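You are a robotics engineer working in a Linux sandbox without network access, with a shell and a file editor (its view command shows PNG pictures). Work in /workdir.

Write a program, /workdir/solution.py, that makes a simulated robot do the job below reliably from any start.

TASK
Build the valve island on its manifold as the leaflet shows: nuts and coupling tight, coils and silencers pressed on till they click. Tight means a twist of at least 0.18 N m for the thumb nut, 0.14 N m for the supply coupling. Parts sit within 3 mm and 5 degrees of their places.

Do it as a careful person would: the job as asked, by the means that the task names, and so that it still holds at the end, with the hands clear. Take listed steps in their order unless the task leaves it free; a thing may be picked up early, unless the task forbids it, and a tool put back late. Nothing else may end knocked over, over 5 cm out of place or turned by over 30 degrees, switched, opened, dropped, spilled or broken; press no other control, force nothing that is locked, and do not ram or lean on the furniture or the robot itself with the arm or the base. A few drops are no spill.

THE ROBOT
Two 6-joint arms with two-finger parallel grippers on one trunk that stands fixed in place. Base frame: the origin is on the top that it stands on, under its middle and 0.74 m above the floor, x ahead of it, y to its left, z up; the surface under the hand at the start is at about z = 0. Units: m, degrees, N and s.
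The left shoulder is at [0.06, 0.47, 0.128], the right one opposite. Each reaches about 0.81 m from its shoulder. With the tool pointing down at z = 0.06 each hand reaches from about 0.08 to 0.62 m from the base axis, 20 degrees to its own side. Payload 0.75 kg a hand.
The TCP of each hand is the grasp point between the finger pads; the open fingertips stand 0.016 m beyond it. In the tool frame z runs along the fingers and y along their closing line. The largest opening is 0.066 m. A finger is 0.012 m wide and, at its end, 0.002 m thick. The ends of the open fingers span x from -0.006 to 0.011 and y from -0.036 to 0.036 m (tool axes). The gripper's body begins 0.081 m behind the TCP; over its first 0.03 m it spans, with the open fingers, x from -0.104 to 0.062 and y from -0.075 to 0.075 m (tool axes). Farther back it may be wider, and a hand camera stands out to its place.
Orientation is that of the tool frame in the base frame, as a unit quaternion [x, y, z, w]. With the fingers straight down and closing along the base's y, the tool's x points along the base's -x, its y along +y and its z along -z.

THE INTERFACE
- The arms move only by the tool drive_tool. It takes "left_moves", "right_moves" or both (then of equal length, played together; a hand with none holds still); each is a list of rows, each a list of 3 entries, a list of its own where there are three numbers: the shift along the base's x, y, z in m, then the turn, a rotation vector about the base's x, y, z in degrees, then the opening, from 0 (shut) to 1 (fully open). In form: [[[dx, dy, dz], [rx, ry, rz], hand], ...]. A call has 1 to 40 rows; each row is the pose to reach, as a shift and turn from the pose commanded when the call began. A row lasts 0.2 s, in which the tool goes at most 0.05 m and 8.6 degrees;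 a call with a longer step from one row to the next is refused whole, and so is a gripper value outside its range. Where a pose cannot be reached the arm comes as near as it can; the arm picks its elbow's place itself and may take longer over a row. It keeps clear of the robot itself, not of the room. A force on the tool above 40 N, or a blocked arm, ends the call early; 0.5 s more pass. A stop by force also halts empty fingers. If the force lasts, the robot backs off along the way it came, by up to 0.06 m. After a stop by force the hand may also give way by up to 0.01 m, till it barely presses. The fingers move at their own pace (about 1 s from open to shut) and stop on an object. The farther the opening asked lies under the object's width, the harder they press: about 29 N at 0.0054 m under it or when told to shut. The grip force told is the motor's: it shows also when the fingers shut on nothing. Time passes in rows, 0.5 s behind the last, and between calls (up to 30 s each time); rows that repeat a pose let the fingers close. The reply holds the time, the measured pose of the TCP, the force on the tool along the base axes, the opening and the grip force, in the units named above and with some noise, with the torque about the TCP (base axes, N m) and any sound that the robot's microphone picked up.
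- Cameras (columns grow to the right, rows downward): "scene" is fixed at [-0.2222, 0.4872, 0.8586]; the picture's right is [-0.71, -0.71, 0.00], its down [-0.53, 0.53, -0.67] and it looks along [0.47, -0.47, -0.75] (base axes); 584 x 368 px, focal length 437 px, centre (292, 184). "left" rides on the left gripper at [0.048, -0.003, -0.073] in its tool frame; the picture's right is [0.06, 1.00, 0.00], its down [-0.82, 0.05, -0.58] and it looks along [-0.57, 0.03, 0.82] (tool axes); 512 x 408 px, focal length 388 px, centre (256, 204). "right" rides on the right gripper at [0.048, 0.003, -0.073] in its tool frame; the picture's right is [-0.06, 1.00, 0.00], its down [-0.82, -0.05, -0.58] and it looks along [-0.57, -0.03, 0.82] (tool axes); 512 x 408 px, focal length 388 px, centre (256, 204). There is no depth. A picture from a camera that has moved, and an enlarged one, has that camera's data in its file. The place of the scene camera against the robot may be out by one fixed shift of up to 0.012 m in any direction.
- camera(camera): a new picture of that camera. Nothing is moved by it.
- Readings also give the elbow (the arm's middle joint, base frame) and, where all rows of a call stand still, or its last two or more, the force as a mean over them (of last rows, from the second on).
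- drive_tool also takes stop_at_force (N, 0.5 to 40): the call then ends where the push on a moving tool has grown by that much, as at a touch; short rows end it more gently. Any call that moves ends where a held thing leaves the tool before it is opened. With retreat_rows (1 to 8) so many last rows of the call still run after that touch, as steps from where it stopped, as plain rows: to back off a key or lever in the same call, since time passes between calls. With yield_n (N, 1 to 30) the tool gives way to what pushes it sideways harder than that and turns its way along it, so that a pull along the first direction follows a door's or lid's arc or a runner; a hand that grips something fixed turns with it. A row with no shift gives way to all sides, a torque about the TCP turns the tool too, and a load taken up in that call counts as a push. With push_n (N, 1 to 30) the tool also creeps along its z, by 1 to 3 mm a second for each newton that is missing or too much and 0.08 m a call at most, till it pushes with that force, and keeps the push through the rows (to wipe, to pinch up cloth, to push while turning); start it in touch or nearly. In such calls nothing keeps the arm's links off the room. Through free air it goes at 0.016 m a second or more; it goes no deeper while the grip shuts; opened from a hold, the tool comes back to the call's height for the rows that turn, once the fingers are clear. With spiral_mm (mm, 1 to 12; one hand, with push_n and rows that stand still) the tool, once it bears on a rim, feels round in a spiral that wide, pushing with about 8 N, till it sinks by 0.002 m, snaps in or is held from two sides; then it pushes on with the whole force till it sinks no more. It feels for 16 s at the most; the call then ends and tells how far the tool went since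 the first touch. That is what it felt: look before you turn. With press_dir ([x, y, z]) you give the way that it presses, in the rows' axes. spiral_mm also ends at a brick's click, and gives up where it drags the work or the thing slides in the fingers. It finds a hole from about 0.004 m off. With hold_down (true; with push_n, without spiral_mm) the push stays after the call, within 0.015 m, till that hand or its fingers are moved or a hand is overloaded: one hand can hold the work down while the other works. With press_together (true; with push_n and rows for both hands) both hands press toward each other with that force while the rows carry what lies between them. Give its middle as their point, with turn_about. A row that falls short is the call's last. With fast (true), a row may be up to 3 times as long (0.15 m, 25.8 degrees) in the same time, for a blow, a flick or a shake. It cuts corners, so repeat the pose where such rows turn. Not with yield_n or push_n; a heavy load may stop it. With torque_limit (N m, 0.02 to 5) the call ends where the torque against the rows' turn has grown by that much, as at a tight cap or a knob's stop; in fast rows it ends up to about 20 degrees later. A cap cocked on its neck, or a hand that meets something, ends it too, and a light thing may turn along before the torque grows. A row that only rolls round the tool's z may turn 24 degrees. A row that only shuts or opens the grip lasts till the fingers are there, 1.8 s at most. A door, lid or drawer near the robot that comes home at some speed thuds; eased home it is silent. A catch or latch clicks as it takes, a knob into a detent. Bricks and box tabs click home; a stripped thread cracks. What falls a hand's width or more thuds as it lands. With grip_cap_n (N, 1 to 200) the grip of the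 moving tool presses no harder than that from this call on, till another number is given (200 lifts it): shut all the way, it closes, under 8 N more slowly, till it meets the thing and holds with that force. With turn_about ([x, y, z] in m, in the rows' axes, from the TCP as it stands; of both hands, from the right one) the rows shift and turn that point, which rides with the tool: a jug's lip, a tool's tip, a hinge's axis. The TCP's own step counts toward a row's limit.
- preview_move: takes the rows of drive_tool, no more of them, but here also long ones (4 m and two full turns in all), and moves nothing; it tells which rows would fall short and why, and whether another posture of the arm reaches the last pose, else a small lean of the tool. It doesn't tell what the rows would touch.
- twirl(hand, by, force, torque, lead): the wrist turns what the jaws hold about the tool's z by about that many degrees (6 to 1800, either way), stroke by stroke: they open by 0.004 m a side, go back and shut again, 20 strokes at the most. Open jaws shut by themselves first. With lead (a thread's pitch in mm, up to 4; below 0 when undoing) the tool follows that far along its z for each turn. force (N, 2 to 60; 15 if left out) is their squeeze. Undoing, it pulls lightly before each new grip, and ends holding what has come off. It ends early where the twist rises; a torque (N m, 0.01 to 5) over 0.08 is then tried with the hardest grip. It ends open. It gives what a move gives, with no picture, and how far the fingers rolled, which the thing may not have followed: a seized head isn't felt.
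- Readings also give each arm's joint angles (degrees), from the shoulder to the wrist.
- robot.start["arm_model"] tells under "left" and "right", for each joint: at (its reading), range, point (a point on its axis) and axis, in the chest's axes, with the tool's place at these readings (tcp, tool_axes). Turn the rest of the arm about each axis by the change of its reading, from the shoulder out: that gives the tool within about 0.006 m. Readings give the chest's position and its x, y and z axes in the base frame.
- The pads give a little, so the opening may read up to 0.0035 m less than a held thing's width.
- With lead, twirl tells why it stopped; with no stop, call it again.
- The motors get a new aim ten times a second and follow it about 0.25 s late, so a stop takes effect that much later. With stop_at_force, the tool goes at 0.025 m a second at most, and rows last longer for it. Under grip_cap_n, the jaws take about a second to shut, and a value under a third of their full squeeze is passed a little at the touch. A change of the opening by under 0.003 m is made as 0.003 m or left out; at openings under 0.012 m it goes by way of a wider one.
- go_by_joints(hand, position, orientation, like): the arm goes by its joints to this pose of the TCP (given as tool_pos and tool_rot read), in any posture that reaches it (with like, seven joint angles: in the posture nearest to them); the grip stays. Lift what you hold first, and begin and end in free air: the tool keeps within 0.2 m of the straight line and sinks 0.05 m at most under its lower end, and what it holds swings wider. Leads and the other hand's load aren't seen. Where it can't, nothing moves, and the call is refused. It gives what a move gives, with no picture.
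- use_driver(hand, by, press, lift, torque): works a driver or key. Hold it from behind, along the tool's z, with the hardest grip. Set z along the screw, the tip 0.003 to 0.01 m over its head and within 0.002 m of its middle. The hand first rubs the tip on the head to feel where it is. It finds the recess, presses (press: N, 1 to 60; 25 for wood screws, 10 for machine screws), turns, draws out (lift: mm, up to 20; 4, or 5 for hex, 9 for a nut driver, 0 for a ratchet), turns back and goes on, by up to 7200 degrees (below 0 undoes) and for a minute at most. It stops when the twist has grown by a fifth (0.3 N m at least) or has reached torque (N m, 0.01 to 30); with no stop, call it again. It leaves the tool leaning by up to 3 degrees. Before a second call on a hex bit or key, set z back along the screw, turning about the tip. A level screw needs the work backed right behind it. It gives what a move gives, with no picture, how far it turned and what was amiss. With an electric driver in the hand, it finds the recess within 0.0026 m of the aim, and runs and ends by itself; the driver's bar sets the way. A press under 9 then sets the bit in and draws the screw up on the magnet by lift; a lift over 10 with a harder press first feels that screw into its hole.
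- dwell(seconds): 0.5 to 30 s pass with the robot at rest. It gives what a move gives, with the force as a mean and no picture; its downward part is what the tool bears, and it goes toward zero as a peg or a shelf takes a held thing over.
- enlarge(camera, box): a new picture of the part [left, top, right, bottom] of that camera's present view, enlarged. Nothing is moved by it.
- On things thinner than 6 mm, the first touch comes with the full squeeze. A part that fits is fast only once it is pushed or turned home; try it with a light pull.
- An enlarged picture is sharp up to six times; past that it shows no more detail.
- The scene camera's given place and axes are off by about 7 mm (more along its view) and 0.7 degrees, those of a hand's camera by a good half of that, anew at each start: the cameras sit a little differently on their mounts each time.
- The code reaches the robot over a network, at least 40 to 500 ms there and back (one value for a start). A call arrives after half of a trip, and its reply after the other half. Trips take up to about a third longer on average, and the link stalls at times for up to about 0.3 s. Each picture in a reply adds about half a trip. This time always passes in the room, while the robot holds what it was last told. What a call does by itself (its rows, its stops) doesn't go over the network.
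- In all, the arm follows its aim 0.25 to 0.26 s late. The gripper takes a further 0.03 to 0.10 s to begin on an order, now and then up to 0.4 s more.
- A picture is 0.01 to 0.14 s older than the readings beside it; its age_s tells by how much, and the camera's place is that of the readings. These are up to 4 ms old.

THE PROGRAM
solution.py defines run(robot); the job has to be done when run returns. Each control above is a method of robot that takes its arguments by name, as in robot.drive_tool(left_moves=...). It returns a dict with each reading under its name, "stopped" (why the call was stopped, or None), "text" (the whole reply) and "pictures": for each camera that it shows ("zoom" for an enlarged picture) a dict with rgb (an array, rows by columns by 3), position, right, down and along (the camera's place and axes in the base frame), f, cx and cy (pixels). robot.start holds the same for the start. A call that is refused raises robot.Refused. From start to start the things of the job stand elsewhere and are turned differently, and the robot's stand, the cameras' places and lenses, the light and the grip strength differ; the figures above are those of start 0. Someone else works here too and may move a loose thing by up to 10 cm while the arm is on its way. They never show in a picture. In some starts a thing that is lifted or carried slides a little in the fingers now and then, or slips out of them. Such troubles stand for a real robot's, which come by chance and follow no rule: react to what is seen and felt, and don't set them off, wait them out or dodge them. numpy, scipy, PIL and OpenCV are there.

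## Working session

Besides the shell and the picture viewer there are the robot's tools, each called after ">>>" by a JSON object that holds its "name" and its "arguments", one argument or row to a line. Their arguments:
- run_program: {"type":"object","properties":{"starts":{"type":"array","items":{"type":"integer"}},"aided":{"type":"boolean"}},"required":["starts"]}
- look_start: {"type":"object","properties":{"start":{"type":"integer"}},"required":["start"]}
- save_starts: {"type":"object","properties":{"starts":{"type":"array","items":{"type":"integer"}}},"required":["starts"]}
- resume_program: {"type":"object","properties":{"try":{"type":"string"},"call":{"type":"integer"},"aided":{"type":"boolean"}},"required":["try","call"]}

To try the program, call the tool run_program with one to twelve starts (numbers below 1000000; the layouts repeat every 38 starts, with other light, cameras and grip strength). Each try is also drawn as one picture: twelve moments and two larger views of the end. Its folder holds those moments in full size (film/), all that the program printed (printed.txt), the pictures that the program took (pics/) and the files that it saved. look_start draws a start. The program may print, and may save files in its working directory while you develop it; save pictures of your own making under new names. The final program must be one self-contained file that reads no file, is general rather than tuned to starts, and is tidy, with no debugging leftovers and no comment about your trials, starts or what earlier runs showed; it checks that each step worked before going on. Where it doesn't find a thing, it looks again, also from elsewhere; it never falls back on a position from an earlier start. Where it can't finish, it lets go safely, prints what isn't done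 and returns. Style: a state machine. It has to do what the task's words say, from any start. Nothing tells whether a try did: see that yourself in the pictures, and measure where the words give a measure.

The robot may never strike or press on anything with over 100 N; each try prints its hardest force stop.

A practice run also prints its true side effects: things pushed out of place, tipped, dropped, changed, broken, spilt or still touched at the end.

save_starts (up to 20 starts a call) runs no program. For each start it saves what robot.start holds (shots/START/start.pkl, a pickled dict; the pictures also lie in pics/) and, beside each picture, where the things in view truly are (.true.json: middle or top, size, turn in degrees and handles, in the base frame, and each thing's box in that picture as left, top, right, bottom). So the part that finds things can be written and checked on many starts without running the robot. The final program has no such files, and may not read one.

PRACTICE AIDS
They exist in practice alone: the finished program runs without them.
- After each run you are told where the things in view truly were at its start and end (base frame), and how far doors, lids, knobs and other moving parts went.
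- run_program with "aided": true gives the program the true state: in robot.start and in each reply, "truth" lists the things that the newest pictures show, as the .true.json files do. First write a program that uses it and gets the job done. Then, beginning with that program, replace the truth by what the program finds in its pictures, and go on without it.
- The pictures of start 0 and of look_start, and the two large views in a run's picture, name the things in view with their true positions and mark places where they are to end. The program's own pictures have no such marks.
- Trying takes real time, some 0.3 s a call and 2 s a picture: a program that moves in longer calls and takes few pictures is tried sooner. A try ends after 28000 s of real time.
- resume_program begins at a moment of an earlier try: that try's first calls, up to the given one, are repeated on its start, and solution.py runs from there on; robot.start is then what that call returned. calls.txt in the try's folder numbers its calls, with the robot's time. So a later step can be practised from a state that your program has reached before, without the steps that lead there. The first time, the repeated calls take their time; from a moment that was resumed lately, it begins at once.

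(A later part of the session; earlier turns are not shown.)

```bash
cd /workdir && cat src/a_geom.py src/b_shape.py src/c_fit.py src/d_chain.py
```

```text
from functools import lru_cache

import cv2
import numpy as np
from scipy.ndimage import maximum_filter, median_filter
from scipy.optimize import least_squares
from scipy.spatial.transform import Rotation

# ---------------------------------------------------------------------------------------------
# Poses: 4 x 4 matrices. All lengths are in mm, all angles in degrees.
# ---------------------------------------------------------------------------------------------

X, Y, Z = np.eye(3)
RAD = np.pi / 180


def pose(place=(0, 0, 0), turn=(0, 0, 0)):
    """A pose from a place and a rotation vector (or a rotation matrix)."""
    T = np.eye(4)
    turn = np.asarray(turn, float)
    T[:3, :3] = turn if turn.ndim == 2 else cv2.Rodrigues(turn * RAD)[0]
    T[:3, 3] = place
    return T


def shift(x=0.0, y=0.0, z=0.0):
    return pose((x, y, z))


def spin(axis, angle):
    return pose(turn=np.asarray(axis) * angle)


def inv(T):
    return pose(-T[:3, :3].T @ T[:3, 3], T[:3, :3].T)


def apply(T, points):
    """Points moved by a pose, or by each of an array of poses."""
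    offset = T[:3, 3] if T.ndim == 2 else T[..., None, :3, 3]
    return np.asarray(points, float) @ np.swapaxes(T[..., :3, :3], -1, -2) + offset


def turn_of(T):
    return Rotation.from_matrix(T[:3, :3]).as_rotvec(degrees=True)


def twist_of(T):
    return np.r_[T[:3, 3], turn_of(T)]


def from_twist(v):
    return pose(v[:3], v[3:6])


def heading(T, axis=0):
    return np.degrees(np.arctan2(T[1, axis], T[0, axis]))


def wrap(angle, period=360):
    return (angle + period / 2) % period - period / 2


def ramp(value, zero, one):
    return np.clip((value - zero) / (one - zero), 0, 1)


def norm(v):
    return float(np.linalg.norm(v))


def unit(v):
    return v / (np.linalg.norm(v, axis=-1, keepdims=True) + 1e-12)


def angle_between(a, b):
    return float(np.degrees(np.arccos(np.clip(unit(a) @ unit(b), -1, 1))))


def adjoint(T):
    """Turns a twist in T's own frame into the same motion's twist in the outer frame."""
    R = T[:3, :3]
    return np.block([[R, np.cross(T[:3, 3], R.T).T * RAD], [np.zeros((3, 3)), R]])


# ---------------------------------------------------------------------------------------------
# Shapes: points along the edges of a thing, and convex hulls that hide what is behind them.
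# ---------------------------------------------------------------------------------------------

# A surface's look: weights of R, G and B that are higher on it than beside it; and whether
# that sign can be trusted (mirroring metal may be lighter or darker than what is around it).
LOOKS = {
    "black": (-0.33, -0.34, -0.33, 1),
    "white": (0.33, 0.34, 0.33, 1),
    "brass": (0.25, 0.0, -0.95, 1),
    "amber": (0.7, 0.0, -0.7, 1),
    "bore": (-0.7, -0.3, 0.0, 1),
    "blue": (-0.8, -0.2, 0.5, 1),
    "red": (0.6, -0.8, 0.0, 1),
    "metal": (0.33, 0.34, 0.33, 0),
}


def circle(radius, sides=32, phase=0.0):
    a = np.arange(sides) * 2 * np.pi / sides + phase * RAD
    return radius * np.c_[np.cos(a), np.sin(a)]


def rounded(x0, x1, y0, y1, radius=0.0):
    """Outline of a rectangle, counter-clockwise, with rounded corners."""
    corners = [(x1 - radius, y1 - radius), (x0 + radius, y1 - radius),
               (x0 + radius, y0 + radius), (x1 - radius, y0 + radius)]
    if not radius:
        return np.array(corners, float)
    a = np.linspace(0, np.pi / 2, 6)
    return np.vstack([c + radius * np.c_[np.cos(a + k * np.pi / 2), np.sin(a + k * np.pi / 2)]
                      for k, c in enumerate(corners)])


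class Shape:
    """Edge points, each with its tangent, its two faces' normals, its outward way and its look."""

    FIELDS = ("point", "tangent", "face_a", "face_b", "out", "look", "length", "rim", "crease")

    def __init__(self, spacing=1.0):
        self.spacing = spacing
        self.rows = []
        self.spots = []
        self.hulls = []

    def edge(self, p, q, face_a, face_b, out, look, rim, crease):
        if rim or crease:
            count = self.pieces(norm(q - p))
            for s in (np.arange(count) + 0.5) / count:
                self.rows.append((p + s * (q - p), unit(q - p), face_a, face_b, out, LOOKS[look],
                                  norm(q - p) / count, rim, crease))

    def pieces(self, length):
        return max(1, round(length / self.spacing))

    def loft(self, rings, look, at=np.eye(4), rim=1.0, crease=0.3, foot=1.0):
        """A solid through rings of (outline, height). The weights tell how well its edges show:
        rim against the background, crease between two of its faces, foot for its lowest ring."""
        V = np.array([apply(at, np.c_[outline, np.full(len(outline), z)]) for outline, z in rings])
        nxt = np.roll(V, -1, axis=1)
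        up = at[:3, 2]
        N = unit(np.cross(nxt[1:] - V[:-1], V[1:] - nxt[:-1]))
        caps = np.broadcast_to(up, (1,) + N.shape[1:])
        bands = np.concatenate([-caps, N, caps])
        for k in range(len(V)):
            for i in range(V.shape[1]):
                pairs = [(V[k, i], nxt[k, i], bands[k, i], bands[k + 1, i], foot if k == 0 else 1)]
                if k < len(N):
                    pairs.append((V[k, i], V[k + 1, i], N[k, i - 1], N[k, i], 1))
                for p, q, a, b, weight in pairs:
                    self.edge(p, q, a, b, unit(a + b), look, rim * weight, crease * weight * (a @ b < 0.87))
        for k in range(len(N)):
            if rings[k + 1][1] > rings[k][1]:
                normals = np.vstack([N[k], -up, up])
                self.hull(normals, np.vstack([V[k], V[k + 1]]))
        layers = np.concatenate([V[:1].mean(1, keepdims=True) + 0 * V[:1], V, V[-1:].mean(1, keepdims=True) + 0 * V[:1]])
        for low, high, normals in zip(layers, layers[1:], bands):
            for a, b, c, d, normal in zip(low, np.roll(low, -1, 0), high, np.roll(high, -1, 0), normals):
                self.face(a, b, c, d, normal, look)
        return self

    def face(self, a, b, c, d, normal, look):
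        """Spots on the face between the edges a-b and c-d, each with the area it stands for."""
        across, along = (int(max(norm(p), norm(q)) / (5 * self.spacing)) + 1 for p, q in ((b - a, d - c), (c - a, d - b)))
        for s in (np.arange(across) + 0.5) / across:
            for t in (np.arange(along) + 0.5) / along:
                low, high = a + s * (b - a), c + s * (d - c)
                area = norm(np.cross((1 - t) * (b - a) + t * (d - c), high - low)) / (across * along)
                self.spots.append((*(low + t * (high - low)), *normal, area, list(LOOKS).index(look)))

    def hull(self, normals, corners):
        middle = (corners.max(0) + corners.min(0)) / 2
        self.hulls.append((normals, (corners @ normals.T).max(0), middle,
                           np.linalg.norm(corners - middle, axis=1).max(), corners))

    def prism(self, outline, z0, z1, look, **options):
        return self.loft([(outline, z0), (outline, z1)], look, **options)

    def lathe(self, profile, look, sides=24, **options):
        return self.loft([(circle(r, sides), z) for r, z in profile], look, **options)

    def patch(self, outline, z, look, at=np.eye(4), weight=1.0):
        """A hole or mark on a face that looks along z."""
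        V = apply(at, np.c_[outline, np.full(len(outline), z)])
        up = at[:3, 2]
        for p, q in zip(V, np.roll(V, -1, axis=0)):
            self.edge(p, q, up, up, unit(np.cross(q - p, up)), look, 0, weight)
        return self

    def band(self, outline, z, look, at=np.eye(4), weight=1.0):
        """The line round a solid below which it has this look."""
        V = apply(at, np.c_[outline, np.full(len(outline), z)])
        up = at[:3, 2]
        for p, q in zip(V, np.roll(V, -1, axis=0)):
            side = unit(np.cross(q - p, up))
            self.edge(p, q, side, side, up, look, 0, weight)
        return self

    def done(self):
        for name, column in zip(self.FIELDS, zip(*self.rows)):
            setattr(self, name, np.array(column, float))
        self.corners = np.vstack([h[4] for h in self.hulls])
        self.middle = (self.corners.max(0) + self.corners.min(0)) / 2
        self.radius = np.linalg.norm(self.corners - self.middle, axis=1).max()
        self.spots = np.array(self.spots)
        points = np.vstack([self.corners, self.point, self.spots[:, :3]])
        self.probes = points[np.unique(np.round(points / (3 * self.spacing)), axis=0, return_index=True)[1]]
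        return self

    def hides(self, eye, points, margin):
        """Which points (in the shape's frame) the shape, grown by margin, hides from the eye."""
        hidden = np.zeros(len(points), bool)
        rays = points - eye
        ways = unit(rays)
        for normals, offsets, middle, radius, _ in self.hulls:
            to = middle - eye
            near = np.flatnonzero((to @ to - (ways @ to) ** 2 < (radius + abs(margin)) ** 2) & ~hidden)
            if len(near):
                rate = rays[near] @ normals.T
                rate[np.abs(rate) < 1e-9] = 1e-9
                t = (offsets + margin - normals @ eye) / rate
                enter = np.where(rate < 0, t, 0).max(1)
                leave = np.where(rate > 0, t, 1).min(1)
                hidden[near] = np.maximum(enter, 0) < np.minimum(leave, 1)
        return hidden


def joined(pieces):
    """One shape out of (shape, pose) pieces."""
    whole = Shape()
    for shape, T in pieces:
        R = T[:3, :3].T
        whole.rows += zip(apply(T, shape.point), shape.tangent @ R, shape.face_a @ R, shape.face_b @ R, shape.out @ R,
                          shape.look, shape.length, shape.rim, shape.crease)
        whole.spots += list(np.c_[apply(T, shape.spots[:, :3]), shape.spots[:, 3:6] @ R, shape.spots[:, 6:]])
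        for normals, _, _, _, corners in shape.hulls:
            whole.hull(normals @ R, apply(T, corners))
    return whole.done()


# ---------------------------------------------------------------------------------------------
# Pictures, and fitting a shape's pose to the edges in them.
# ---------------------------------------------------------------------------------------------

class View:
    """A picture with its camera's pose (x right, y down, z along) in some frame."""

    def __init__(self, picture, camera):
        self.rgb = np.asarray(picture["rgb"])
        self.f = float(picture["f"])
        self.centre = np.array([picture["cx"], picture["cy"]], float) - 0.5
        self.size = np.array(self.rgb.shape[1::-1])
        self.camera = camera
        level = np.percentile(self.rgb[::4, ::4].mean(2), 70)
        self.gain = float(120 / np.clip(level, 60, 160))

    @lru_cache(maxsize=20)
    def blurred(self, sigma):
        return cv2.GaussianBlur(self.rgb.astype(np.float32) * self.gain, (0, 0), sigma)

    def project(self, points):
        """Pixels and depths of points."""
        c = apply(inv(self.camera), points)
        depth = c[..., 2]
        return self.centre + self.f * c[..., :2] / np.maximum(depth, 1)[..., None], depth

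    def inside(self, pixels, border=0):
        return np.all((pixels >= border) & (pixels <= self.size - 1 - border), axis=-1)

    def rays(self, pixels):
        d = (np.asarray(pixels, float) - self.centre) / self.f
        return np.concatenate([d, np.ones_like(d[..., :1])], -1) @ self.camera[:3, :3].T

    def on_level(self, pixels, z):
        """Where the rays through these pixels meet the level z."""
        d = self.rays(pixels)
        eye = self.camera[:3, 3]
        return eye + d * ((z - eye[2]) / np.minimum(d[..., 2], -1e-3))[..., None]

    def sample(self, pixels, sigma):
        flat = pixels.astype(np.float32).reshape(len(pixels), -1, 2)
        values = cv2.remap(self.blurred(sigma), flat, None, cv2.INTER_LINEAR, borderMode=cv2.BORDER_REPLICATE)
        return values.reshape(pixels.shape[:-1] + (3,))


class Contour:
    """The edge points of a shape at a pose that a view should show."""

    def __init__(self, shape, T, view, blockers=(), most=700):
        eye = apply(inv(T), view.camera[:3, 3])
        to_eye = unit(eye - shape.point)
        a, b = (np.einsum("ij,ij->i", to_eye, n) for n in (shape.face_a, shape.face_b))
        is_rim = (a > 0) != (b > 0)
        weight = np.where(is_rim, shape.rim, shape.crease * (np.minimum(a, b) > 0.1))
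        index = np.flatnonzero(weight > 0)
        pixels, depth = view.project(apply(T, shape.point[index]))
        index = index[view.inside(pixels, 3) & (depth > 20)]
        index = index[~shape.hides(eye, shape.point[index], -0.12)]
        for other, other_pose, margin in blockers:
            back = inv(other_pose)
            index = index[~other.hides(apply(back, view.camera[:3, 3]), apply(back @ T, shape.point[index]), margin)]
        thinning = max(1.0, len(index) / most)
        index = index[(np.arange(0, len(index) - 0.5, thinning)).astype(int)]
        self.index, self.view = index, view
        self.point = shape.point[index]
        self.pixels, depth = view.project(apply(T, self.point))
        along = (view.project(apply(T, self.point + 0.1 * shape.tangent[index]))[0] - self.pixels) / 0.1
        out = view.project(apply(T, self.point + 0.1 * shape.out[index]))[0] - self.pixels
        self.along = unit(along)
        self.normal = self.along[:, ::-1] * [1, -1]
        self.normal *= np.where(np.einsum("ij,ij->i", self.normal, out) < 0, -1, 1)[:, None]
        self.scale = view.f / depth
        # How many independent pieces of edge each point stands for.
        self.weight = weight[index] * np.minimum(shape.length[index] * thinning * np.linalg.norm(along, axis=1) / 5, 1.5)
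        self.look = shape.look[index].copy()
        plain = ~is_rim[index] & (np.einsum("ij,ij->i", shape.face_a[index], shape.face_b[index]) < 0.99)
        self.look[plain] = LOOKS["metal"]

    def response(self, pixels, sigma):
        """How much like its edge the picture is (0 to 1) at pixels, an array (point, place, 2)."""
        step = self.normal[:, None] * sigma
        drop = self.view.sample(pixels - step, sigma) - self.view.sample(pixels + step, sigma)
        value = np.einsum("ijk,ik->ij", drop, self.look[:, :3])
        value = np.where(self.look[:, 3:] > 0, np.maximum(value, 0), np.abs(value))
        return value / (value + 14)

    def peaks(self, reach, count=3):
        """The strongest edges within reach (mm) along each normal: offsets (pixels) and strengths."""
        span = float(np.clip(reach * np.median(self.scale), 2.5, 60))
        sigma = 1.0 if span < 12 else 1.6 if span < 30 else 2.5
        s = np.arange(-span - sigma, span + 1.01 * sigma, sigma / 2)
        line = self.pixels[:, None] + s[:, None] * self.normal[:, None]
        r = self.response(line, sigma)
        raw = r / (1 - r)
        left, mid, right = raw[:, :-2], raw[:, 1:-1], raw[:, 2:]
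        strength = np.where((mid > left) & (mid >= right), r[:, 1:-1], 0)
        fine = (right - left) / (2 * np.maximum(2 * mid - left - right, 1e-6))
        offsets = s[1:-1] + np.clip(fine, -0.5, 0.5) * sigma / 2
        best = np.argsort(-strength, axis=1)[:, :count]
        return np.take_along_axis(offsets, best, 1), np.take_along_axis(strength, best, 1)

    def jacobian(self, T):
        """Pixels along the normals for a twist of the shape in its own frame."""
        to_camera = inv(self.view.camera) @ T
        c = apply(to_camera, self.point)
        across = np.einsum("ij,ij->i", self.normal, c[:, :2]) / c[:, 2]
        g = (np.c_[self.normal, -across] * (self.view.f / c[:, 2:])) @ to_camera[:3, :3]
        return np.c_[g, np.cross(self.point, g) * RAD]

    def moved(self, T):
        return np.einsum("ij,ij->i", self.view.project(apply(T, self.point))[0] - self.pixels, self.normal)


def match(offsets, strengths, at, width):
    """Each point's likely edge and how sure that is, when it now lies at `at` along its normal."""
    gap = offsets - at[:, None]
    w = strengths ** 2 * np.exp(-0.5 * (gap / width[:, None]) ** 2)
    total = w.sum(1)
    return (w * gap).sum(1) / (total + 1e-9), total / (total + 0.06)


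class Fit:
    """A fitted pose, its information matrix (for twists in its own frame) and the share of its
    edges that the pictures bear out."""

    def __init__(self, T, information, quality, amount):
        self.T, self.information, self.quality, self.amount = T, information, quality, amount


def belief(spread):
    """The information matrix for these standard deviations of a twist."""
    return np.diag(1 / np.asarray(spread, float) ** 2)


def fit(shape, T, views, prior, blockers=(), reaches=(2.5, 1.2, 0.6), start=None):
    """Moves the shape onto the edges in the views. T is expected, with the information `prior`."""
    expected = T
    T = T if start is None else start
    result = Fit(T, np.zeros((6, 6)), 0.0, 0.0)
    for reach in reaches:
        contours = [c for c in (Contour(shape, T, view, blockers) for view in views) if len(c.index) > 3]
        if not contours:
            break
        edges = [c.peaks(reach) for c in contours]
        for narrowing in (0.6, 0.45, 0.33, 0.25, 0.25):
            H, g, found, total = np.zeros((6, 6)), np.zeros(6), 0.0, 0.0
            for c, (offsets, strengths) in zip(contours, edges):
                width = np.maximum(narrowing * reach * c.scale, 0.8)
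                gap, sure = match(offsets, strengths, c.moved(T), width)
                J = c.jacobian(T)
                w = c.weight * sure / (1 + (0.12 * c.scale) ** 2)
                H += (J.T * w) @ J
                g += (J.T * w) @ gap
                found += c.weight @ sure
                total += c.weight.sum()
            T = T @ from_twist(np.linalg.solve(H + prior, g + prior @ twist_of(inv(T) @ expected)))
        result = Fit(T, H, found / total, found)
    return result


def search(shape, T, view, blockers, span, step):
    """Slides the shape across the view, keeping its height: the best pose, and how well it shows."""
    c = Contour(shape, T, view, blockers, most=200)
    if len(c.index) < 10:
        return T, 0.0
    scale = np.median(c.scale)
    offsets = np.arange(-span, span + step / 2, step) * scale
    shifts = np.array(np.meshgrid(offsets, offsets)).reshape(2, -1).T
    response = c.response(c.pixels[:, None] + shifts, max(1.0, round(1.2 * step * scale) / 2))
    scores = (c.weight * np.where(c.look[:, 3] > 0, 1, 0.5)) @ (response - 0.2)
    middle = apply(T, c.point.mean(0))
    place = view.on_level(view.project(middle)[0] + shifts[np.argmax(scores)], middle[2])
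    return pose(place - middle) @ T, scores.max()


# ---------------------------------------------------------------------------------------------
# The arm's chain: waist, shoulder, elbow, forearm roll, wrist pitch, wrist roll.
# ---------------------------------------------------------------------------------------------

JOINTS = [0, 1, 3, 4, 5, 6]


def about(axis, angle):
    """Rotation matrices about a coordinate axis (0, 1, 2) for an array of angles."""
    c, s = np.cos(np.multiply(angle, RAD)), np.sin(np.multiply(angle, RAD))
    R = np.zeros(np.shape(angle) + (3, 3))
    i, j = (axis + 1) % 3, (axis + 2) % 3
    R[..., axis, axis] = 1
    R[..., i, i], R[..., i, j], R[..., j, i], R[..., j, j] = c, -s, s, c
    return R


class Chain:
    """Forward and inverse kinematics for arrays of joint angles, measured from the arm model."""

    def __init__(self, model, chest):
        at = np.array(model["at"])[JOINTS]
        point = (np.array(model["point"])[JOINTS] + chest) * 1000
        self.range = np.array(model["range"])[JOINTS]
        self.range[4, 0] = 10    # the wrist stays bent down, clear of its straight posture
        self.hand = np.sign(model["axis"][0][2])
        self.shoulder = point[1]
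        self.upper = norm(point[2] - point[1])
        self.fore = norm(point[4] - point[2])
        self.tool = norm((np.array(model["tcp"]) + chest) * 1000 - point[4])
        out, _, up = (point[2] - point[1]) @ about(2, self.hand * at[0])
        self.crank = np.degrees(np.arctan2(out, up)) - at[1]

    def links(self, q):
        """The elbow's and the wrist's places, the forearm's axes and the tool's pose."""
        q = np.asarray(q, float)
        waist = about(2, self.hand * q[..., 0])
        elbow = self.shoulder + self.upper * (waist @ about(1, q[..., 1] + self.crank))[..., 2]
        fore = waist @ about(1, q[..., 1] + q[..., 2]) @ about(2, self.hand * q[..., 3])
        wrist = elbow + self.fore * fore[..., 2]
        T = np.zeros(q.shape[:-1] + (4, 4))
        T[..., :3, :3] = fore @ about(1, q[..., 4]) @ about(2, self.hand * q[..., 5])
        T[..., :3, 3] = wrist + self.tool * T[..., :3, 2]
        T[..., 3, 3] = 1
        return elbow, wrist, fore, T

    def forward(self, q):
        return self.links(q)[3]

    def inverse(self, T):
        """Joint angles with the elbow up and the wrist bent down; out of reach the elbow is NaN."""
        v = T[..., :3, 3] - self.tool * T[..., :3, 2] - self.shoulder
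        waist = np.degrees(np.arctan2(v[..., 1], v[..., 0]))
        reach = np.linalg.norm(v, axis=-1)
        cosine = (reach ** 2 - self.upper ** 2 - self.fore ** 2) / (2 * self.upper * self.fore)
        bend = np.arccos(np.clip(cosine, -1, 1))
        lean = np.arccos(v[..., 2] / reach) - np.arctan2(self.fore * np.sin(bend), self.upper + self.fore * np.cos(bend))
        shoulder = np.degrees(lean) - self.crank
        elbow = np.degrees(bend) + self.crank
        R = np.swapaxes(about(2, waist) @ about(1, shoulder + elbow), -1, -2) @ T[..., :3, :3]
        roll = np.degrees(np.arctan2(R[..., 1, 2], R[..., 0, 2]))
        pitch = np.degrees(np.arccos(np.clip(R[..., 2, 2], -1, 1)))
        twist = np.degrees(np.arctan2(R[..., 2, 1], -R[..., 2, 0]))
        elbow = np.where(cosine > 1, np.nan, elbow)
        return np.stack([self.hand * waist, shoulder, elbow, self.hand * roll, pitch, self.hand * twist], -1)

    def spare_reach(self, T):
        return self.upper + self.fore - np.linalg.norm(T[..., :3, 3] - self.tool * T[..., :3, 2] - self.shoulder, axis=-1)

    def jacobian(self, q):
        """The tool's shift and turn (base axes) for a degree of each joint."""
        T = self.forward(np.vstack([q, q + 0.01 * np.eye(6)]))
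        turns = Rotation.from_matrix(T[1:, :3, :3] @ T[0, :3, :3].T).as_rotvec(degrees=True)
        return np.c_[T[1:, :3, 3] - T[0, :3, 3], turns].T / 0.01
```

```bash
cd /workdir && cat src/e_arm.py src/f_things.py src/f_zkinds.py
```

```text
# ---------------------------------------------------------------------------------------------
# Moving an arm. Its joints stick within a band round their command, so each move leads them by
# that slack and then takes the lead back, which leaves them at rest where they are wanted.
# ---------------------------------------------------------------------------------------------

DOWN = spin(Y, 180)
OPEN = 66.0
STIFFNESS = np.array([43, 265, 227, 10, 37, 10]) * RAD    # N m for a degree of each joint


class Trouble(Exception):
    """A step did not go as it should."""


class Dropped(Trouble):
    """The part is no longer in the hand."""


def pose_in(reply, name):
    return pose(np.multiply(reply[name + "_tool_pos"], 1000),
                Rotation.from_quat(reply[name + "_tool_rot"]).as_matrix())


def row_for(T, base, opening):
    return [((T[:3, 3] - base[:3, 3]) / 1000).tolist(), turn_of(T @ inv(base)).tolist(), opening / OPEN]


def camera_in(picture):
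    axes = np.c_[picture["right"], picture["down"], picture["along"]]
    return pose(np.multiply(picture["position"], 1000), Rotation.from_matrix(axes).as_matrix())


class Arm:
    """One arm with its hand and camera. Joint angles q are as read; poses are the true ones."""

    def __init__(self, robot, name):
        self.robot, self.name = robot, name
        start = robot.start
        model = start["arm_model"][name]
        self.chain = Chain(model, np.array(start["chest position"]))
        self.q = np.array(model["at"])[JOINTS]
        self.given_mount = inv(self.chain.forward(self.q)) @ camera_in(start["pictures"][name])
        self.mount = self.given_mount
        self.offset = np.zeros(6)
        self.drift = np.eye(4)    # what the last close look added to the calibration
        self.lag = np.zeros(6)
        self.opening = OPEN
        self.clicked = False
        self.read(start)

    def read(self, reply):
        q = np.array(reply[self.name + "_joint angles"])[JOINTS]
        T, near = pose_in(reply, self.name), self.chain.forward(q)
        weights = 1 / np.array([0.1, 0.1, 0.1, 0.06, 0.06, 0.06])
        gap = np.r_[T[:3, 3] - near[:3, 3], turn_of(T @ inv(near))]
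        A = np.vstack([self.chain.jacobian(q) * weights[:, None], np.eye(6) / 0.04])
        self.q = q + np.linalg.lstsq(A, np.r_[gap * weights, np.zeros(6)], rcond=None)[0]
        self.width = 1000 * reply[self.name + "_gripper_width"]
        self.twist = -np.array(reply[self.name + "_torque"]) @ T[:3, 2]    # against a clockwise roll
        self.clicked |= any(sound in str(reply.get("heard")) for sound in ("snap", "click"))
        self.reply = reply

    def tool_at(self, q):
        return self.drift @ self.chain.forward(q + self.offset)

    @property
    def tool(self):
        return self.tool_at(self.q)

    @property
    def rolled(self):
        """The wrist's roll, clockwise as seen from behind the hand."""
        return self.chain.hand * self.q[5]

    def joints_for(self, T):
        q = self.chain.inverse(inv(self.drift) @ T) - self.offset
        q[..., 5] = wrap(q[..., 5])
        return q

    def stretch(self, q):
        return np.linalg.norm((self.chain.links(q)[1] - self.chain.shoulder)[..., :2], axis=-1) - 450

    def slack(self, q):
        return np.array([0.17, 1.12, 0.47, 0.19, 0.26, 0.2]) + np.multiply.outer(self.stretch(q), [0, 0.0019, 0, 0, 0, 0])

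    def sag(self, q):
        return np.array([0, -1.25, -0.3, 0, 0, 0]) + np.multiply.outer(self.stretch(q), [0, -0.003, 0, 0, 0, 0])

    def path(self, q0, q1, step=40.0, turn=8.0):
        """Joint angles from q0 to q1 along which the tool swings evenly round the waist."""
        def between(s):
            q = q0 + np.multiply.outer(s, q1 - q0)
            T = self.tool_at(q)
            ends = self.tool_at(np.array([q0, q1]))[:, :3, 3] - self.chain.shoulder
            radius, bearing, height = (np.interp(s, [0, 1], v) for v in (
                np.hypot(ends[:, 0], ends[:, 1]), np.unwrap(np.arctan2(ends[:, 1], ends[:, 0])), ends[:, 2]))
            T[:, :3, 3] = self.chain.shoulder + np.c_[radius * np.cos(bearing), radius * np.sin(bearing), height]
            even = self.joints_for(T)
            even[:, 5] = q[:, 5] + wrap(even[:, 5] - q[:, 5])
            return np.where(np.isnan(even).any(1, keepdims=True), q, even)

        T = self.tool_at(between(np.linspace(0, 1, 9)))
        length = np.linalg.norm(np.diff(T[:, :3, 3], axis=0), axis=1).sum()
        swing = sum(norm(turn_of(b @ inv(a))) for a, b in zip(T, T[1:]))
        count = int(max(1, np.ceil(length / step), np.ceil(swing / turn)))
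        steps = np.ones(count) if count < 3 else np.r_[0.35, 0.7, np.ones(count - 2), 0.7, 0.35]
        return between(np.r_[0, np.cumsum(steps)] / steps.sum())

    def play(self, aims, **options):
        """Commands the joints through these angles; tells why that was stopped, if it was."""
        aims = np.vstack([self.q + self.lag, aims])
        poses = list(self.chain.forward(aims + self.sag(aims)))
        track = poses[:1]
        for a, b in zip(poses, poses[1:]):
            gap, turn = b[:3, 3] - a[:3, 3], turn_of(b @ inv(a))
            count = int(max(norm(gap) / 49.5, norm(turn) / 8.5)) + 1
            track += [pose(a[:3, 3] + gap * s, pose(turn=turn * s)[:3, :3] @ a[:3, :3])
                      for s in np.arange(1, count + 1) / count]
        for first in range(0, len(track) - 1, 40):
            rows = [row_for(T, track[first], self.opening) for T in track[first + 1:first + 41]]
            self.read(self.robot.drive_tool(**{self.name + "_moves": rows}, **options))
            if self.reply["stopped"]:
                self.lag = np.zeros(6)
                if "left the tool" in self.reply["stopped"]:
                    raise Dropped(f"the part slipped out of the {self.name} hand")
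                return self.reply["stopped"]
        self.lag = aims[-1] - self.q
        return None

    def follow(self, path, hold=1, free=True, **options):
        """Follows a path of joint angles that begins where the arm is, and comes to rest."""
        moves = np.diff(path, axis=0)
        ways = np.zeros_like(moves)
        for i, move in enumerate(moves):
            ways[i] = np.where(np.abs(move) > 0.015, np.sign(move), ways[i - 1])
        led = path + np.vstack([ways[:1], ways]) * self.slack(path)
        stop = self.play(np.vstack([led] + [led[-1]] * hold + [path[-1]]), **options)
        if free and not stop:
            self.lag = np.zeros(6)
        return stop

    def go(self, T, step=40.0, **options):
        return self.follow(self.path(self.q, self.joints_for(T), step), **options)

    def can_reach(self, T):
        """Whether the robot lets the tool go straight to a pose near by; it keeps clear of itself."""
        base, aim = self.chain.forward(np.array([self.q + self.lag + self.sag(self.q), self.joints_for(T)]))
        reply = self.robot.preview_move(**{self.name + "_moves": [row_for(aim, base, self.opening)]})
        return "robot's body" not in reply["text"]

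    def step(self, change, **options):
        """Moves single joints a little; the others stay stuck where they are."""
        return self.follow(np.array([self.q, self.q + change]), **options)

    def nudge(self, point, goal, facing):
        """Brings a point of the tool over a goal, and turns the tool about the upright by `facing`,
        by the wrist's joints alone."""
        J = self.chain.jacobian(self.q + self.offset)[:, 3:]
        here = apply(self.tool, point)
        rows = np.vstack([(J[:3] + np.cross(J[3:].T * RAD, here - self.tool[:3, 3]).T)[:2], J[5]])
        change = np.linalg.solve(rows.T @ rows + 0.02 * np.eye(3), rows.T @ np.r_[(goal - here)[:2], facing])
        return self.step(np.r_[0, 0, 0, np.where(np.abs(change) > 0.1, 0.8 * change, 0)])

    def dip(self, depth, **options):
        """Lowers the tool a little by the shoulder alone."""
        return self.step(np.eye(6)[1] * -depth / self.chain.jacobian(self.q + self.offset)[2, 1], **options)

    def lead_for(self, force):
        """How far the joints' aims must lead them for the tool to press straight down with a force."""
        torques = -force * self.chain.jacobian(self.q + self.offset)[2] / RAD / 1000
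        return torques / STIFFNESS + self.slack(self.q) * np.clip(torques / 0.5, -1, 1)

    def push(self, force, posture=None, rows=4):
        """Presses straight down, from where the tool is or from a posture near it; below 0 it pulls."""
        aim = (self.q if posture is None else posture) + self.lead_for(force)
        return self.play(np.linspace(self.q + self.lag, aim, rows + 1)[np.r_[1:rows + 1, rows]])

    def roll(self, angle, pace=8.2, **options):
        """Rolls the wrist about the tool's z, leaving the other joints' aims as they are."""
        shares = np.linspace(0, 1, int(abs(angle) / pace) + 2)[1:]
        return self.play(self.q + self.lag + np.outer(shares, np.eye(6)[5] * self.chain.hand * angle), **options)

    def grip(self, opening, **options):
        self.opening = float(np.clip(opening, 0, OPEN))
        return self.play([self.q + self.lag], **options)

    def view_of(self, picture):
        """The picture as a view; its camera's pose is also the finest reading of the joints."""
        self.q = self.chain.inverse(camera_in(picture) @ inv(self.given_mount))
        view = View(picture, self.tool @ self.mount)
        view.arm, view.q, view.width = self, self.q, self.width
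        return view

    def look(self):
        return self.view_of(self.robot.camera(camera=self.name)["pictures"][self.name])

    def enlarge(self, view, points, border=1.25):
        """An enlarged picture of these points, from where the view was taken."""
        pixels = np.clip(view.project(points)[0], 0, view.size)
        low, high = pixels.min(0), pixels.max(0)
        size = view.size * np.clip(border * ((high - low) / view.size).max(), 1 / 6, 1)
        corner = np.clip((low + high - size) / 2, 0, view.size - size)
        box = [int(round(v)) for v in (*corner, *(corner + size))]
        return self.view_of(self.robot.enlarge(camera=self.name, box=box)["pictures"]["zoom"])


# ---------------------------------------------------------------------------------------------
# The things. The manifold's x runs from its supply end along the stations, its y to the rear.
# A part's frame lies in its underside and is parallel to the manifold's when it is fitted.
# ---------------------------------------------------------------------------------------------

DECK = 44.0
STATIONS = [(-57, 0), (-19, 0), (19, 0), (57, 0)]
STUDS = [(-98, -18), (98, -18)]
EXHAUSTS = [(-98, 25), (98, 25)]
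SUPPLY = (-140, 4)
PLATE = (-185, 145, -51.8, 55.8)
BLOCK = (-162.1, 122.1, -36.1, 40.1)
STEP, HEAD, STEM_Y, STEM_TOP, STUD_TOP, BAR_HEIGHT = 22.0, 34.0, 11.0, 60.0, 42.0, 10.0


def manifold_shape():
    s = Shape()
    s.prism(rounded(*PLATE, 6), 0, 12.4, "black", crease=0.1, rim=0.6, foot=0.3)
    s.loft([(rounded(*BLOCK), 12.4), (rounded(*BLOCK), DECK - 1.2), (rounded(*np.add(BLOCK, [1.2, -1.2] * 2)), DECK)],
           "metal", rim=0.5, crease=0.15, foot=0.3)

    def pin(x, y, radius, tip, height, chamfer, bore):
        at = shift(x, y, DECK)
        s.lathe([(radius, 0), (radius, height - chamfer), (tip, height)], "brass", at=at, crease=0, foot=0)
        s.patch(circle(bore, 16), height, "bore", at=at)

    for x, _ in STATIONS:
        pin(x, -14, 4.35, 2.64, 8, 2.4, 2.14)
        pin(x, 14, 2.83, 1.09, 8, 2.4, 0.7)
        s.lathe([(6.2, 0), (6.2, 3.3)], "blue", at=shift(x + 6, BLOCK[2], DECK - 17.5) @ spin(X, 90), crease=0, foot=0)
    for x, y in EXHAUSTS:
        pin(x, y, 4.88, 3.12, 10, 2.5, 2.4)
    pin(*SUPPLY, 5.86, 4.64, 9.3, 1.5, 3.26)
    for x, y in STUDS:
        at = shift(x, y, DECK)
        s.prism(circle(6.2, 6), 0, 20, "metal", at=at, rim=0.5, foot=0.5, crease=0.2)
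        s.lathe([(3.7, 20), (3.7, STUD_TOP - 2), (2.9, STUD_TOP)], "metal", at=at, rim=0.4, crease=0, foot=0)
    for x in (-175, 135):
        for y in (-42, 46):
            s.lathe([(4.3, 0), (4.3, 3.5), (3.5, 4.6)], "white", at=shift(x, y, 12.4), crease=0, rim=0.5)
    return s.done()


def valve_shape(look):
    s = Shape()
    s.prism(rounded(-12, 12, -27, 27, 1.5), 0, STEP, look, foot=0.5)
    s.prism(rounded(-12, 12, -7, 27, 1.5), STEP, HEAD, "black", foot=0)
    s.band(rounded(-12.05, 12.05, -7.05, 27.05, 1.5), STEP, "white", weight=0.7)
    s.lathe([(4.5, HEAD), (4.5, STEM_TOP - 3.2), (2.7, STEM_TOP)], "metal", at=shift(y=STEM_Y), foot=0, crease=0.5, rim=0.6)
    return s.done()


def blank_shape():
    s = Shape()
    s.prism(rounded(-12, 12, -27, 27, 1.5), 0, STEP, "black", foot=0.5, crease=0.15)
    s.prism(rounded(-12, 12, 4, 27, 1.5), STEP, 30, "black", foot=0, crease=0.15)
    return s.done()


def bar_shape():
    s = Shape(2)
    s.prism(rounded(-110, 110, -8, 8, 4.5), 0, BAR_HEIGHT, "blue", foot=0.4, crease=0.15)
    for x, _ in STUDS:
        for height, at in ((BAR_HEIGHT, np.eye(4)), (0, spin(X, 180))):
            s.patch(circle(4.65, 16), height, "black", at=shift(x) @ at, weight=2)
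    return s.done()


def nut_shape():
    s = Shape()
    s.lathe([(6.5, 0), (6.5, 4)], "brass", foot=0.6)
    s.lathe([(13, 4), (13, 15)], "brass", sides=30, foot=0.6)
    for height, at in ((15, np.eye(4)), (0, spin(X, 180))):
        s.patch(circle(4.45, 24), height, "bore", at=at, weight=3)
    return s.done()


def coil_shape():
    s = Shape()
    s.prism(rounded(-12, 12, -14, 14.5, 3.3), 0, 28, "black", foot=0.5)
    s.prism(rounded(-10, 10, 15, 27, 1.5), 1.2, 19.2, "amber", foot=0.7, crease=0.1)
    s.patch(circle(2.4, 16), 19.4, "red", at=shift(y=21))
    for height, at in ((28, np.eye(4)), (0, spin(X, 180))):
        s.patch(circle(5.2, 24), height, "black", at=at)
    return s.done()


def silencer_shape():
    s = Shape()
    s.lathe([(9.45, 0), (9.45, 10.8)], "black", crease=0.1)
    s.lathe([(9.55, 10.8), (8, 37), (6, 39)], "amber", crease=0.1, foot=0)
    s.band(circle(9.6, 24), 10.8, "bore")
    return s.done()


def coupling_shape():
    s = Shape()
    s.loft([(circle(r, 6), z) for r, z in ((12.95, 0), (13.86, 1), (13.86, 14.8), (12.95, 15.8))], "metal", crease=0.5)
    s.lathe([(7.8, 15.8), (7.8, 19.1), (5.8, 20.2)], "metal", foot=0, crease=0.2)
    s.lathe([(5.8, 20.2), (5.8, 26), (4.5, 27), (4.5, 29), (5.8, 30), (5.8, 31), (4.5, 37)], "metal", foot=0, crease=0.2)
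    s.patch(circle(3, 12), 37, "black")
    s.patch(circle(5.9, 6), 0, "black", at=spin(X, 180))
    return s.done()


@lru_cache(maxsize=None)
def fingers(opening):
    """The fingers in the tool's frame."""
    s = Shape(1.5)
    for side in (1, -1):
        def ring(x0, x1, inner, outer):
            return rounded(x0, x1, *sorted((side * (opening / 2 + inner), side * (opening / 2 + outer))))
        s.loft([(ring(-20.2, 18.2, 4.94, 23.17), -34.8), (ring(-1.8, 8.2, -0.27, 1.03), 15.2)], "black", crease=0, foot=0)
        s.loft([(ring(-26, 31, 5, 29), -62), (ring(-20.2, 18.2, 4.94, 23.17), -34.8)], "black", rim=0, crease=0)
    return s.done()


def wrist_shape():
    """The gripper's rail, its two cameras and the wrist, in the tool's frame."""
    s = Shape(4)
    s.prism(rounded(-26, 26, -62, 62), -81, -62, "black")
    s.prism(rounded(-26, 26, -77, 77), -112, -81, "black")
    s.prism(rounded(26, 64, -14, 14), -100, -74, "black")
    s.prism(rounded(-110, -26, -30, 30), -150, -98, "black")
    return s.lathe([(42, -240), (42, -112)], "black", sides=8).done()


def leaflet_shape():
    """The leaflet on its stand; the frame lies in the middle of its front foot."""
    s = Shape(4).loft([(rounded(-210, 210, 0, 8), 0), (rounded(-210, 210, 132, 145), 265)], "white", crease=0)
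    return s.prism(rounded(-210, 210, 0, 193), 0, 3, "white", crease=0).done()


MANIFOLD = manifold_shape()
DECK_BLOCK = Shape(8).prism(rounded(*BLOCK), 12.4, DECK + 10, "metal").done()
WRIST = wrist_shape()
LEAFLET = leaflet_shape()
TAPE = Shape(8).prism(rounded(-6, 6, -1200, 1200), 0, 0.1, "brass", crease=0).done()
MAST = (Shape(4).lathe([(60, 0), (60, 42), (46, 44), (46, 100)], "metal", sides=12)
        .loft([(circle(30, 8), 100), (circle(30, 8) - (120, 0), 700)], "metal").done())
ARM_STAND = (Shape(4).prism(circle(112, 16), 0, 24, "black").prism(rounded(-230, 0, -45, 45), 0, 40, "black")
             .lathe([(70, 24), (70, 80), (52, 90), (52, 170)], "black", sides=12).done())
# The robot does not let a hand come nearer to an arm's stand than this.
KEEP_CLEAR = Shape(8).lathe([(108, 0), (108, 70), (60, 76), (60, 170)], "black", sides=16).done()


# ---------------------------------------------------------------------------------------------
# The kinds of parts: how each can lie and how it can be gripped.
# ---------------------------------------------------------------------------------------------

TIP = 15.2
TILTS = [0, 180] + [side * tilt for tilt in (15, 30, 42, 48, 54, 60, 75, 90, 105, 120, 132, 138, 150, 165) for side in (1, -1)]


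def grips(centre, closing, width, depth, cost=0.0, tilts=TILTS, pad=3.0):
    """Grips (tool's pose, width, cost) round a centre, with the fingertips `depth` beyond it."""
    down = -Z if abs(closing[2]) < 0.5 else Y
    return [(pose(centre, np.c_[np.cross(y, down), y, down]) @ spin(Y, tilt) @ shift(-pad, 0, depth - TIP), width, cost)
            for y in (closing, -closing) for tilt in tilts]


def round_grips(height, width, depth, step, first=0, **options):
    return [grip for angle in range(first, 180, step)
            for grip in grips((0, 0, height), spin(Z, angle)[:3, 0], width, depth, **options)]


def resting(shape, turn):
    """The shape, turned so, on the table with its middle over the origin."""
    T = turn @ pose(-shape.middle)
    return shift(z=-apply(T, shape.corners)[:, 2].min()) @ T


class Kind:
    """A kind of part. It looks the same again after a turn by `period` degrees, is made fast by
    `fixing`, and goes onto its seat with the tool leaning by `lean` at most. It is laid out in one
    of the `usual` turns, and may also lie in the `fallen` ones."""

    def __init__(self, name, shape, ways_to_grip, fixing, usual, fallen, period=360, lean=0, tight=0.0, thread=0.0):
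        self.name, self.shape, self.fixing, self.period, self.lean = name, shape, fixing, period, lean
        self.tight, self.thread = tight, thread
        self.round = period < 90
        self.rests = [resting(shape, turn) for turn in usual + fallen]
        self.usual = self.rests[:len(usual)]
        self.grips, self.widths, self.grip_costs = (np.array(column) for column in zip(*ways_to_grip))


BODY_GRIPS = grips((0, 0, 13), Y, 54, 6, cost=0.3) + grips((0, -15, 11), Z, 22, 4, cost=2) + grips((0, -15, 13), X, 24, 5, cost=2)
VALVE_GRIPS = grips((0, 4, 25), X, 24, 7) + grips((0, 19, 25), X, 24, 7, cost=2) + BODY_GRIPS
BLANK_GRIPS = grips((0, 2, 17), X, 24, 5) + grips((0, 17, 20), X, 24, 5, cost=2) + BODY_GRIPS
# The bar is held with its shorter end away from the camera, where the camera sees that end's hole.
BAR_GRIPS = [grip for x in (-19, 19) for grip in grips((x, 0, 6), Y, 16, 3.5, tilts=[0, 180, 12, -12]) if inv(grip[0])[0, 3] > 0]
BAR_GRIPS += grips((0, 0, 5), Z, 16, -4.5, cost=2, tilts=[0, 180])    # beside its upper edge, to push it over
COIL_GRIPS = (grips((0, 0, 20), X, 24, 6) + grips((0, 0, 14), X, 24, 5, cost=1) + grips((0, 0, 14), Z, 28, 4, cost=1)
              + grips((0, 6.5, 12), Y, 41, 4, cost=2))
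SILENCER_GRIPS = (round_grips(26, 17.4, 6, 30, tilts=TILTS[:4]) + round_grips(20, 18, 4.5, 30, tilts=TILTS[4:])
                  + grips((0, 0, 19.5), Z, 39, 3, cost=4))
# What is screwed on is held on the wrist's axis.
NUT_GRIPS = (round_grips(10, 26, 5.5, 30, tilts=[0], pad=0) + round_grips(8.5, 26, 2, 30, tilts=TILTS[1:])
             + grips((0, 0, 7.5), Z, 15, 3, cost=2))
COUPLING_GRIPS = (round_grips(11, 26, 5, 60, tilts=[0], pad=0) + round_grips(9, 26, 5, 60, 30, tilts=TILTS[2:])
                  + grips((0, 0, 18.5), Z, 37, 4, cost=4))

UPRIGHT, INVERTED = np.eye(4), spin(X, 180)
SIDEWAYS = [spin(axis, angle) for axis in (Y, X) for angle in (90, -90)]
SILVER = Kind("silver valve", valve_shape("white"), VALVE_GRIPS, "set", [UPRIGHT], SIDEWAYS + [spin(X, 133)], lean=30)
RED = Kind("red valve", valve_shape("red"), VALVE_GRIPS, "set", [UPRIGHT], SIDEWAYS + [spin(X, 133)], lean=30)
BLANK = Kind("blanking block", blank_shape(), BLANK_GRIPS, "set", [UPRIGHT], SIDEWAYS + [spin(X, 165.5)], lean=30)
BAR = Kind("clamp bar", bar_shape(), BAR_GRIPS, "set", [UPRIGHT], [spin(X, 90)], period=180, lean=15)
NUT = Kind("thumb nut", nut_shape(), NUT_GRIPS, "screw", [UPRIGHT], [INVERTED, spin(Y, 90)], period=12, tight=0.18, thread=7.4)
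COIL = Kind("coil", coil_shape(), COIL_GRIPS, "snap", [UPRIGHT], SIDEWAYS + [INVERTED], lean=15)
SILENCER = Kind("silencer", silencer_shape(), SILENCER_GRIPS, "snap", [spin(Y, 93.4), UPRIGHT], [], period=15)
COUPLING = Kind("supply coupling", coupling_shape(), COUPLING_GRIPS, "screw", [spin(Y, 90), UPRIGHT], [spin(Y, 107)], period=60, tight=0.14, thread=7)
COUPLING.rests[0][2, 3], COUPLING.rests[2][2, 3] = 12.0, 16.4    # it lies a little lower than its corners tell
SMALL_KINDS = [SILVER, RED, BLANK, NUT, COIL, SILENCER, COUPLING]
```

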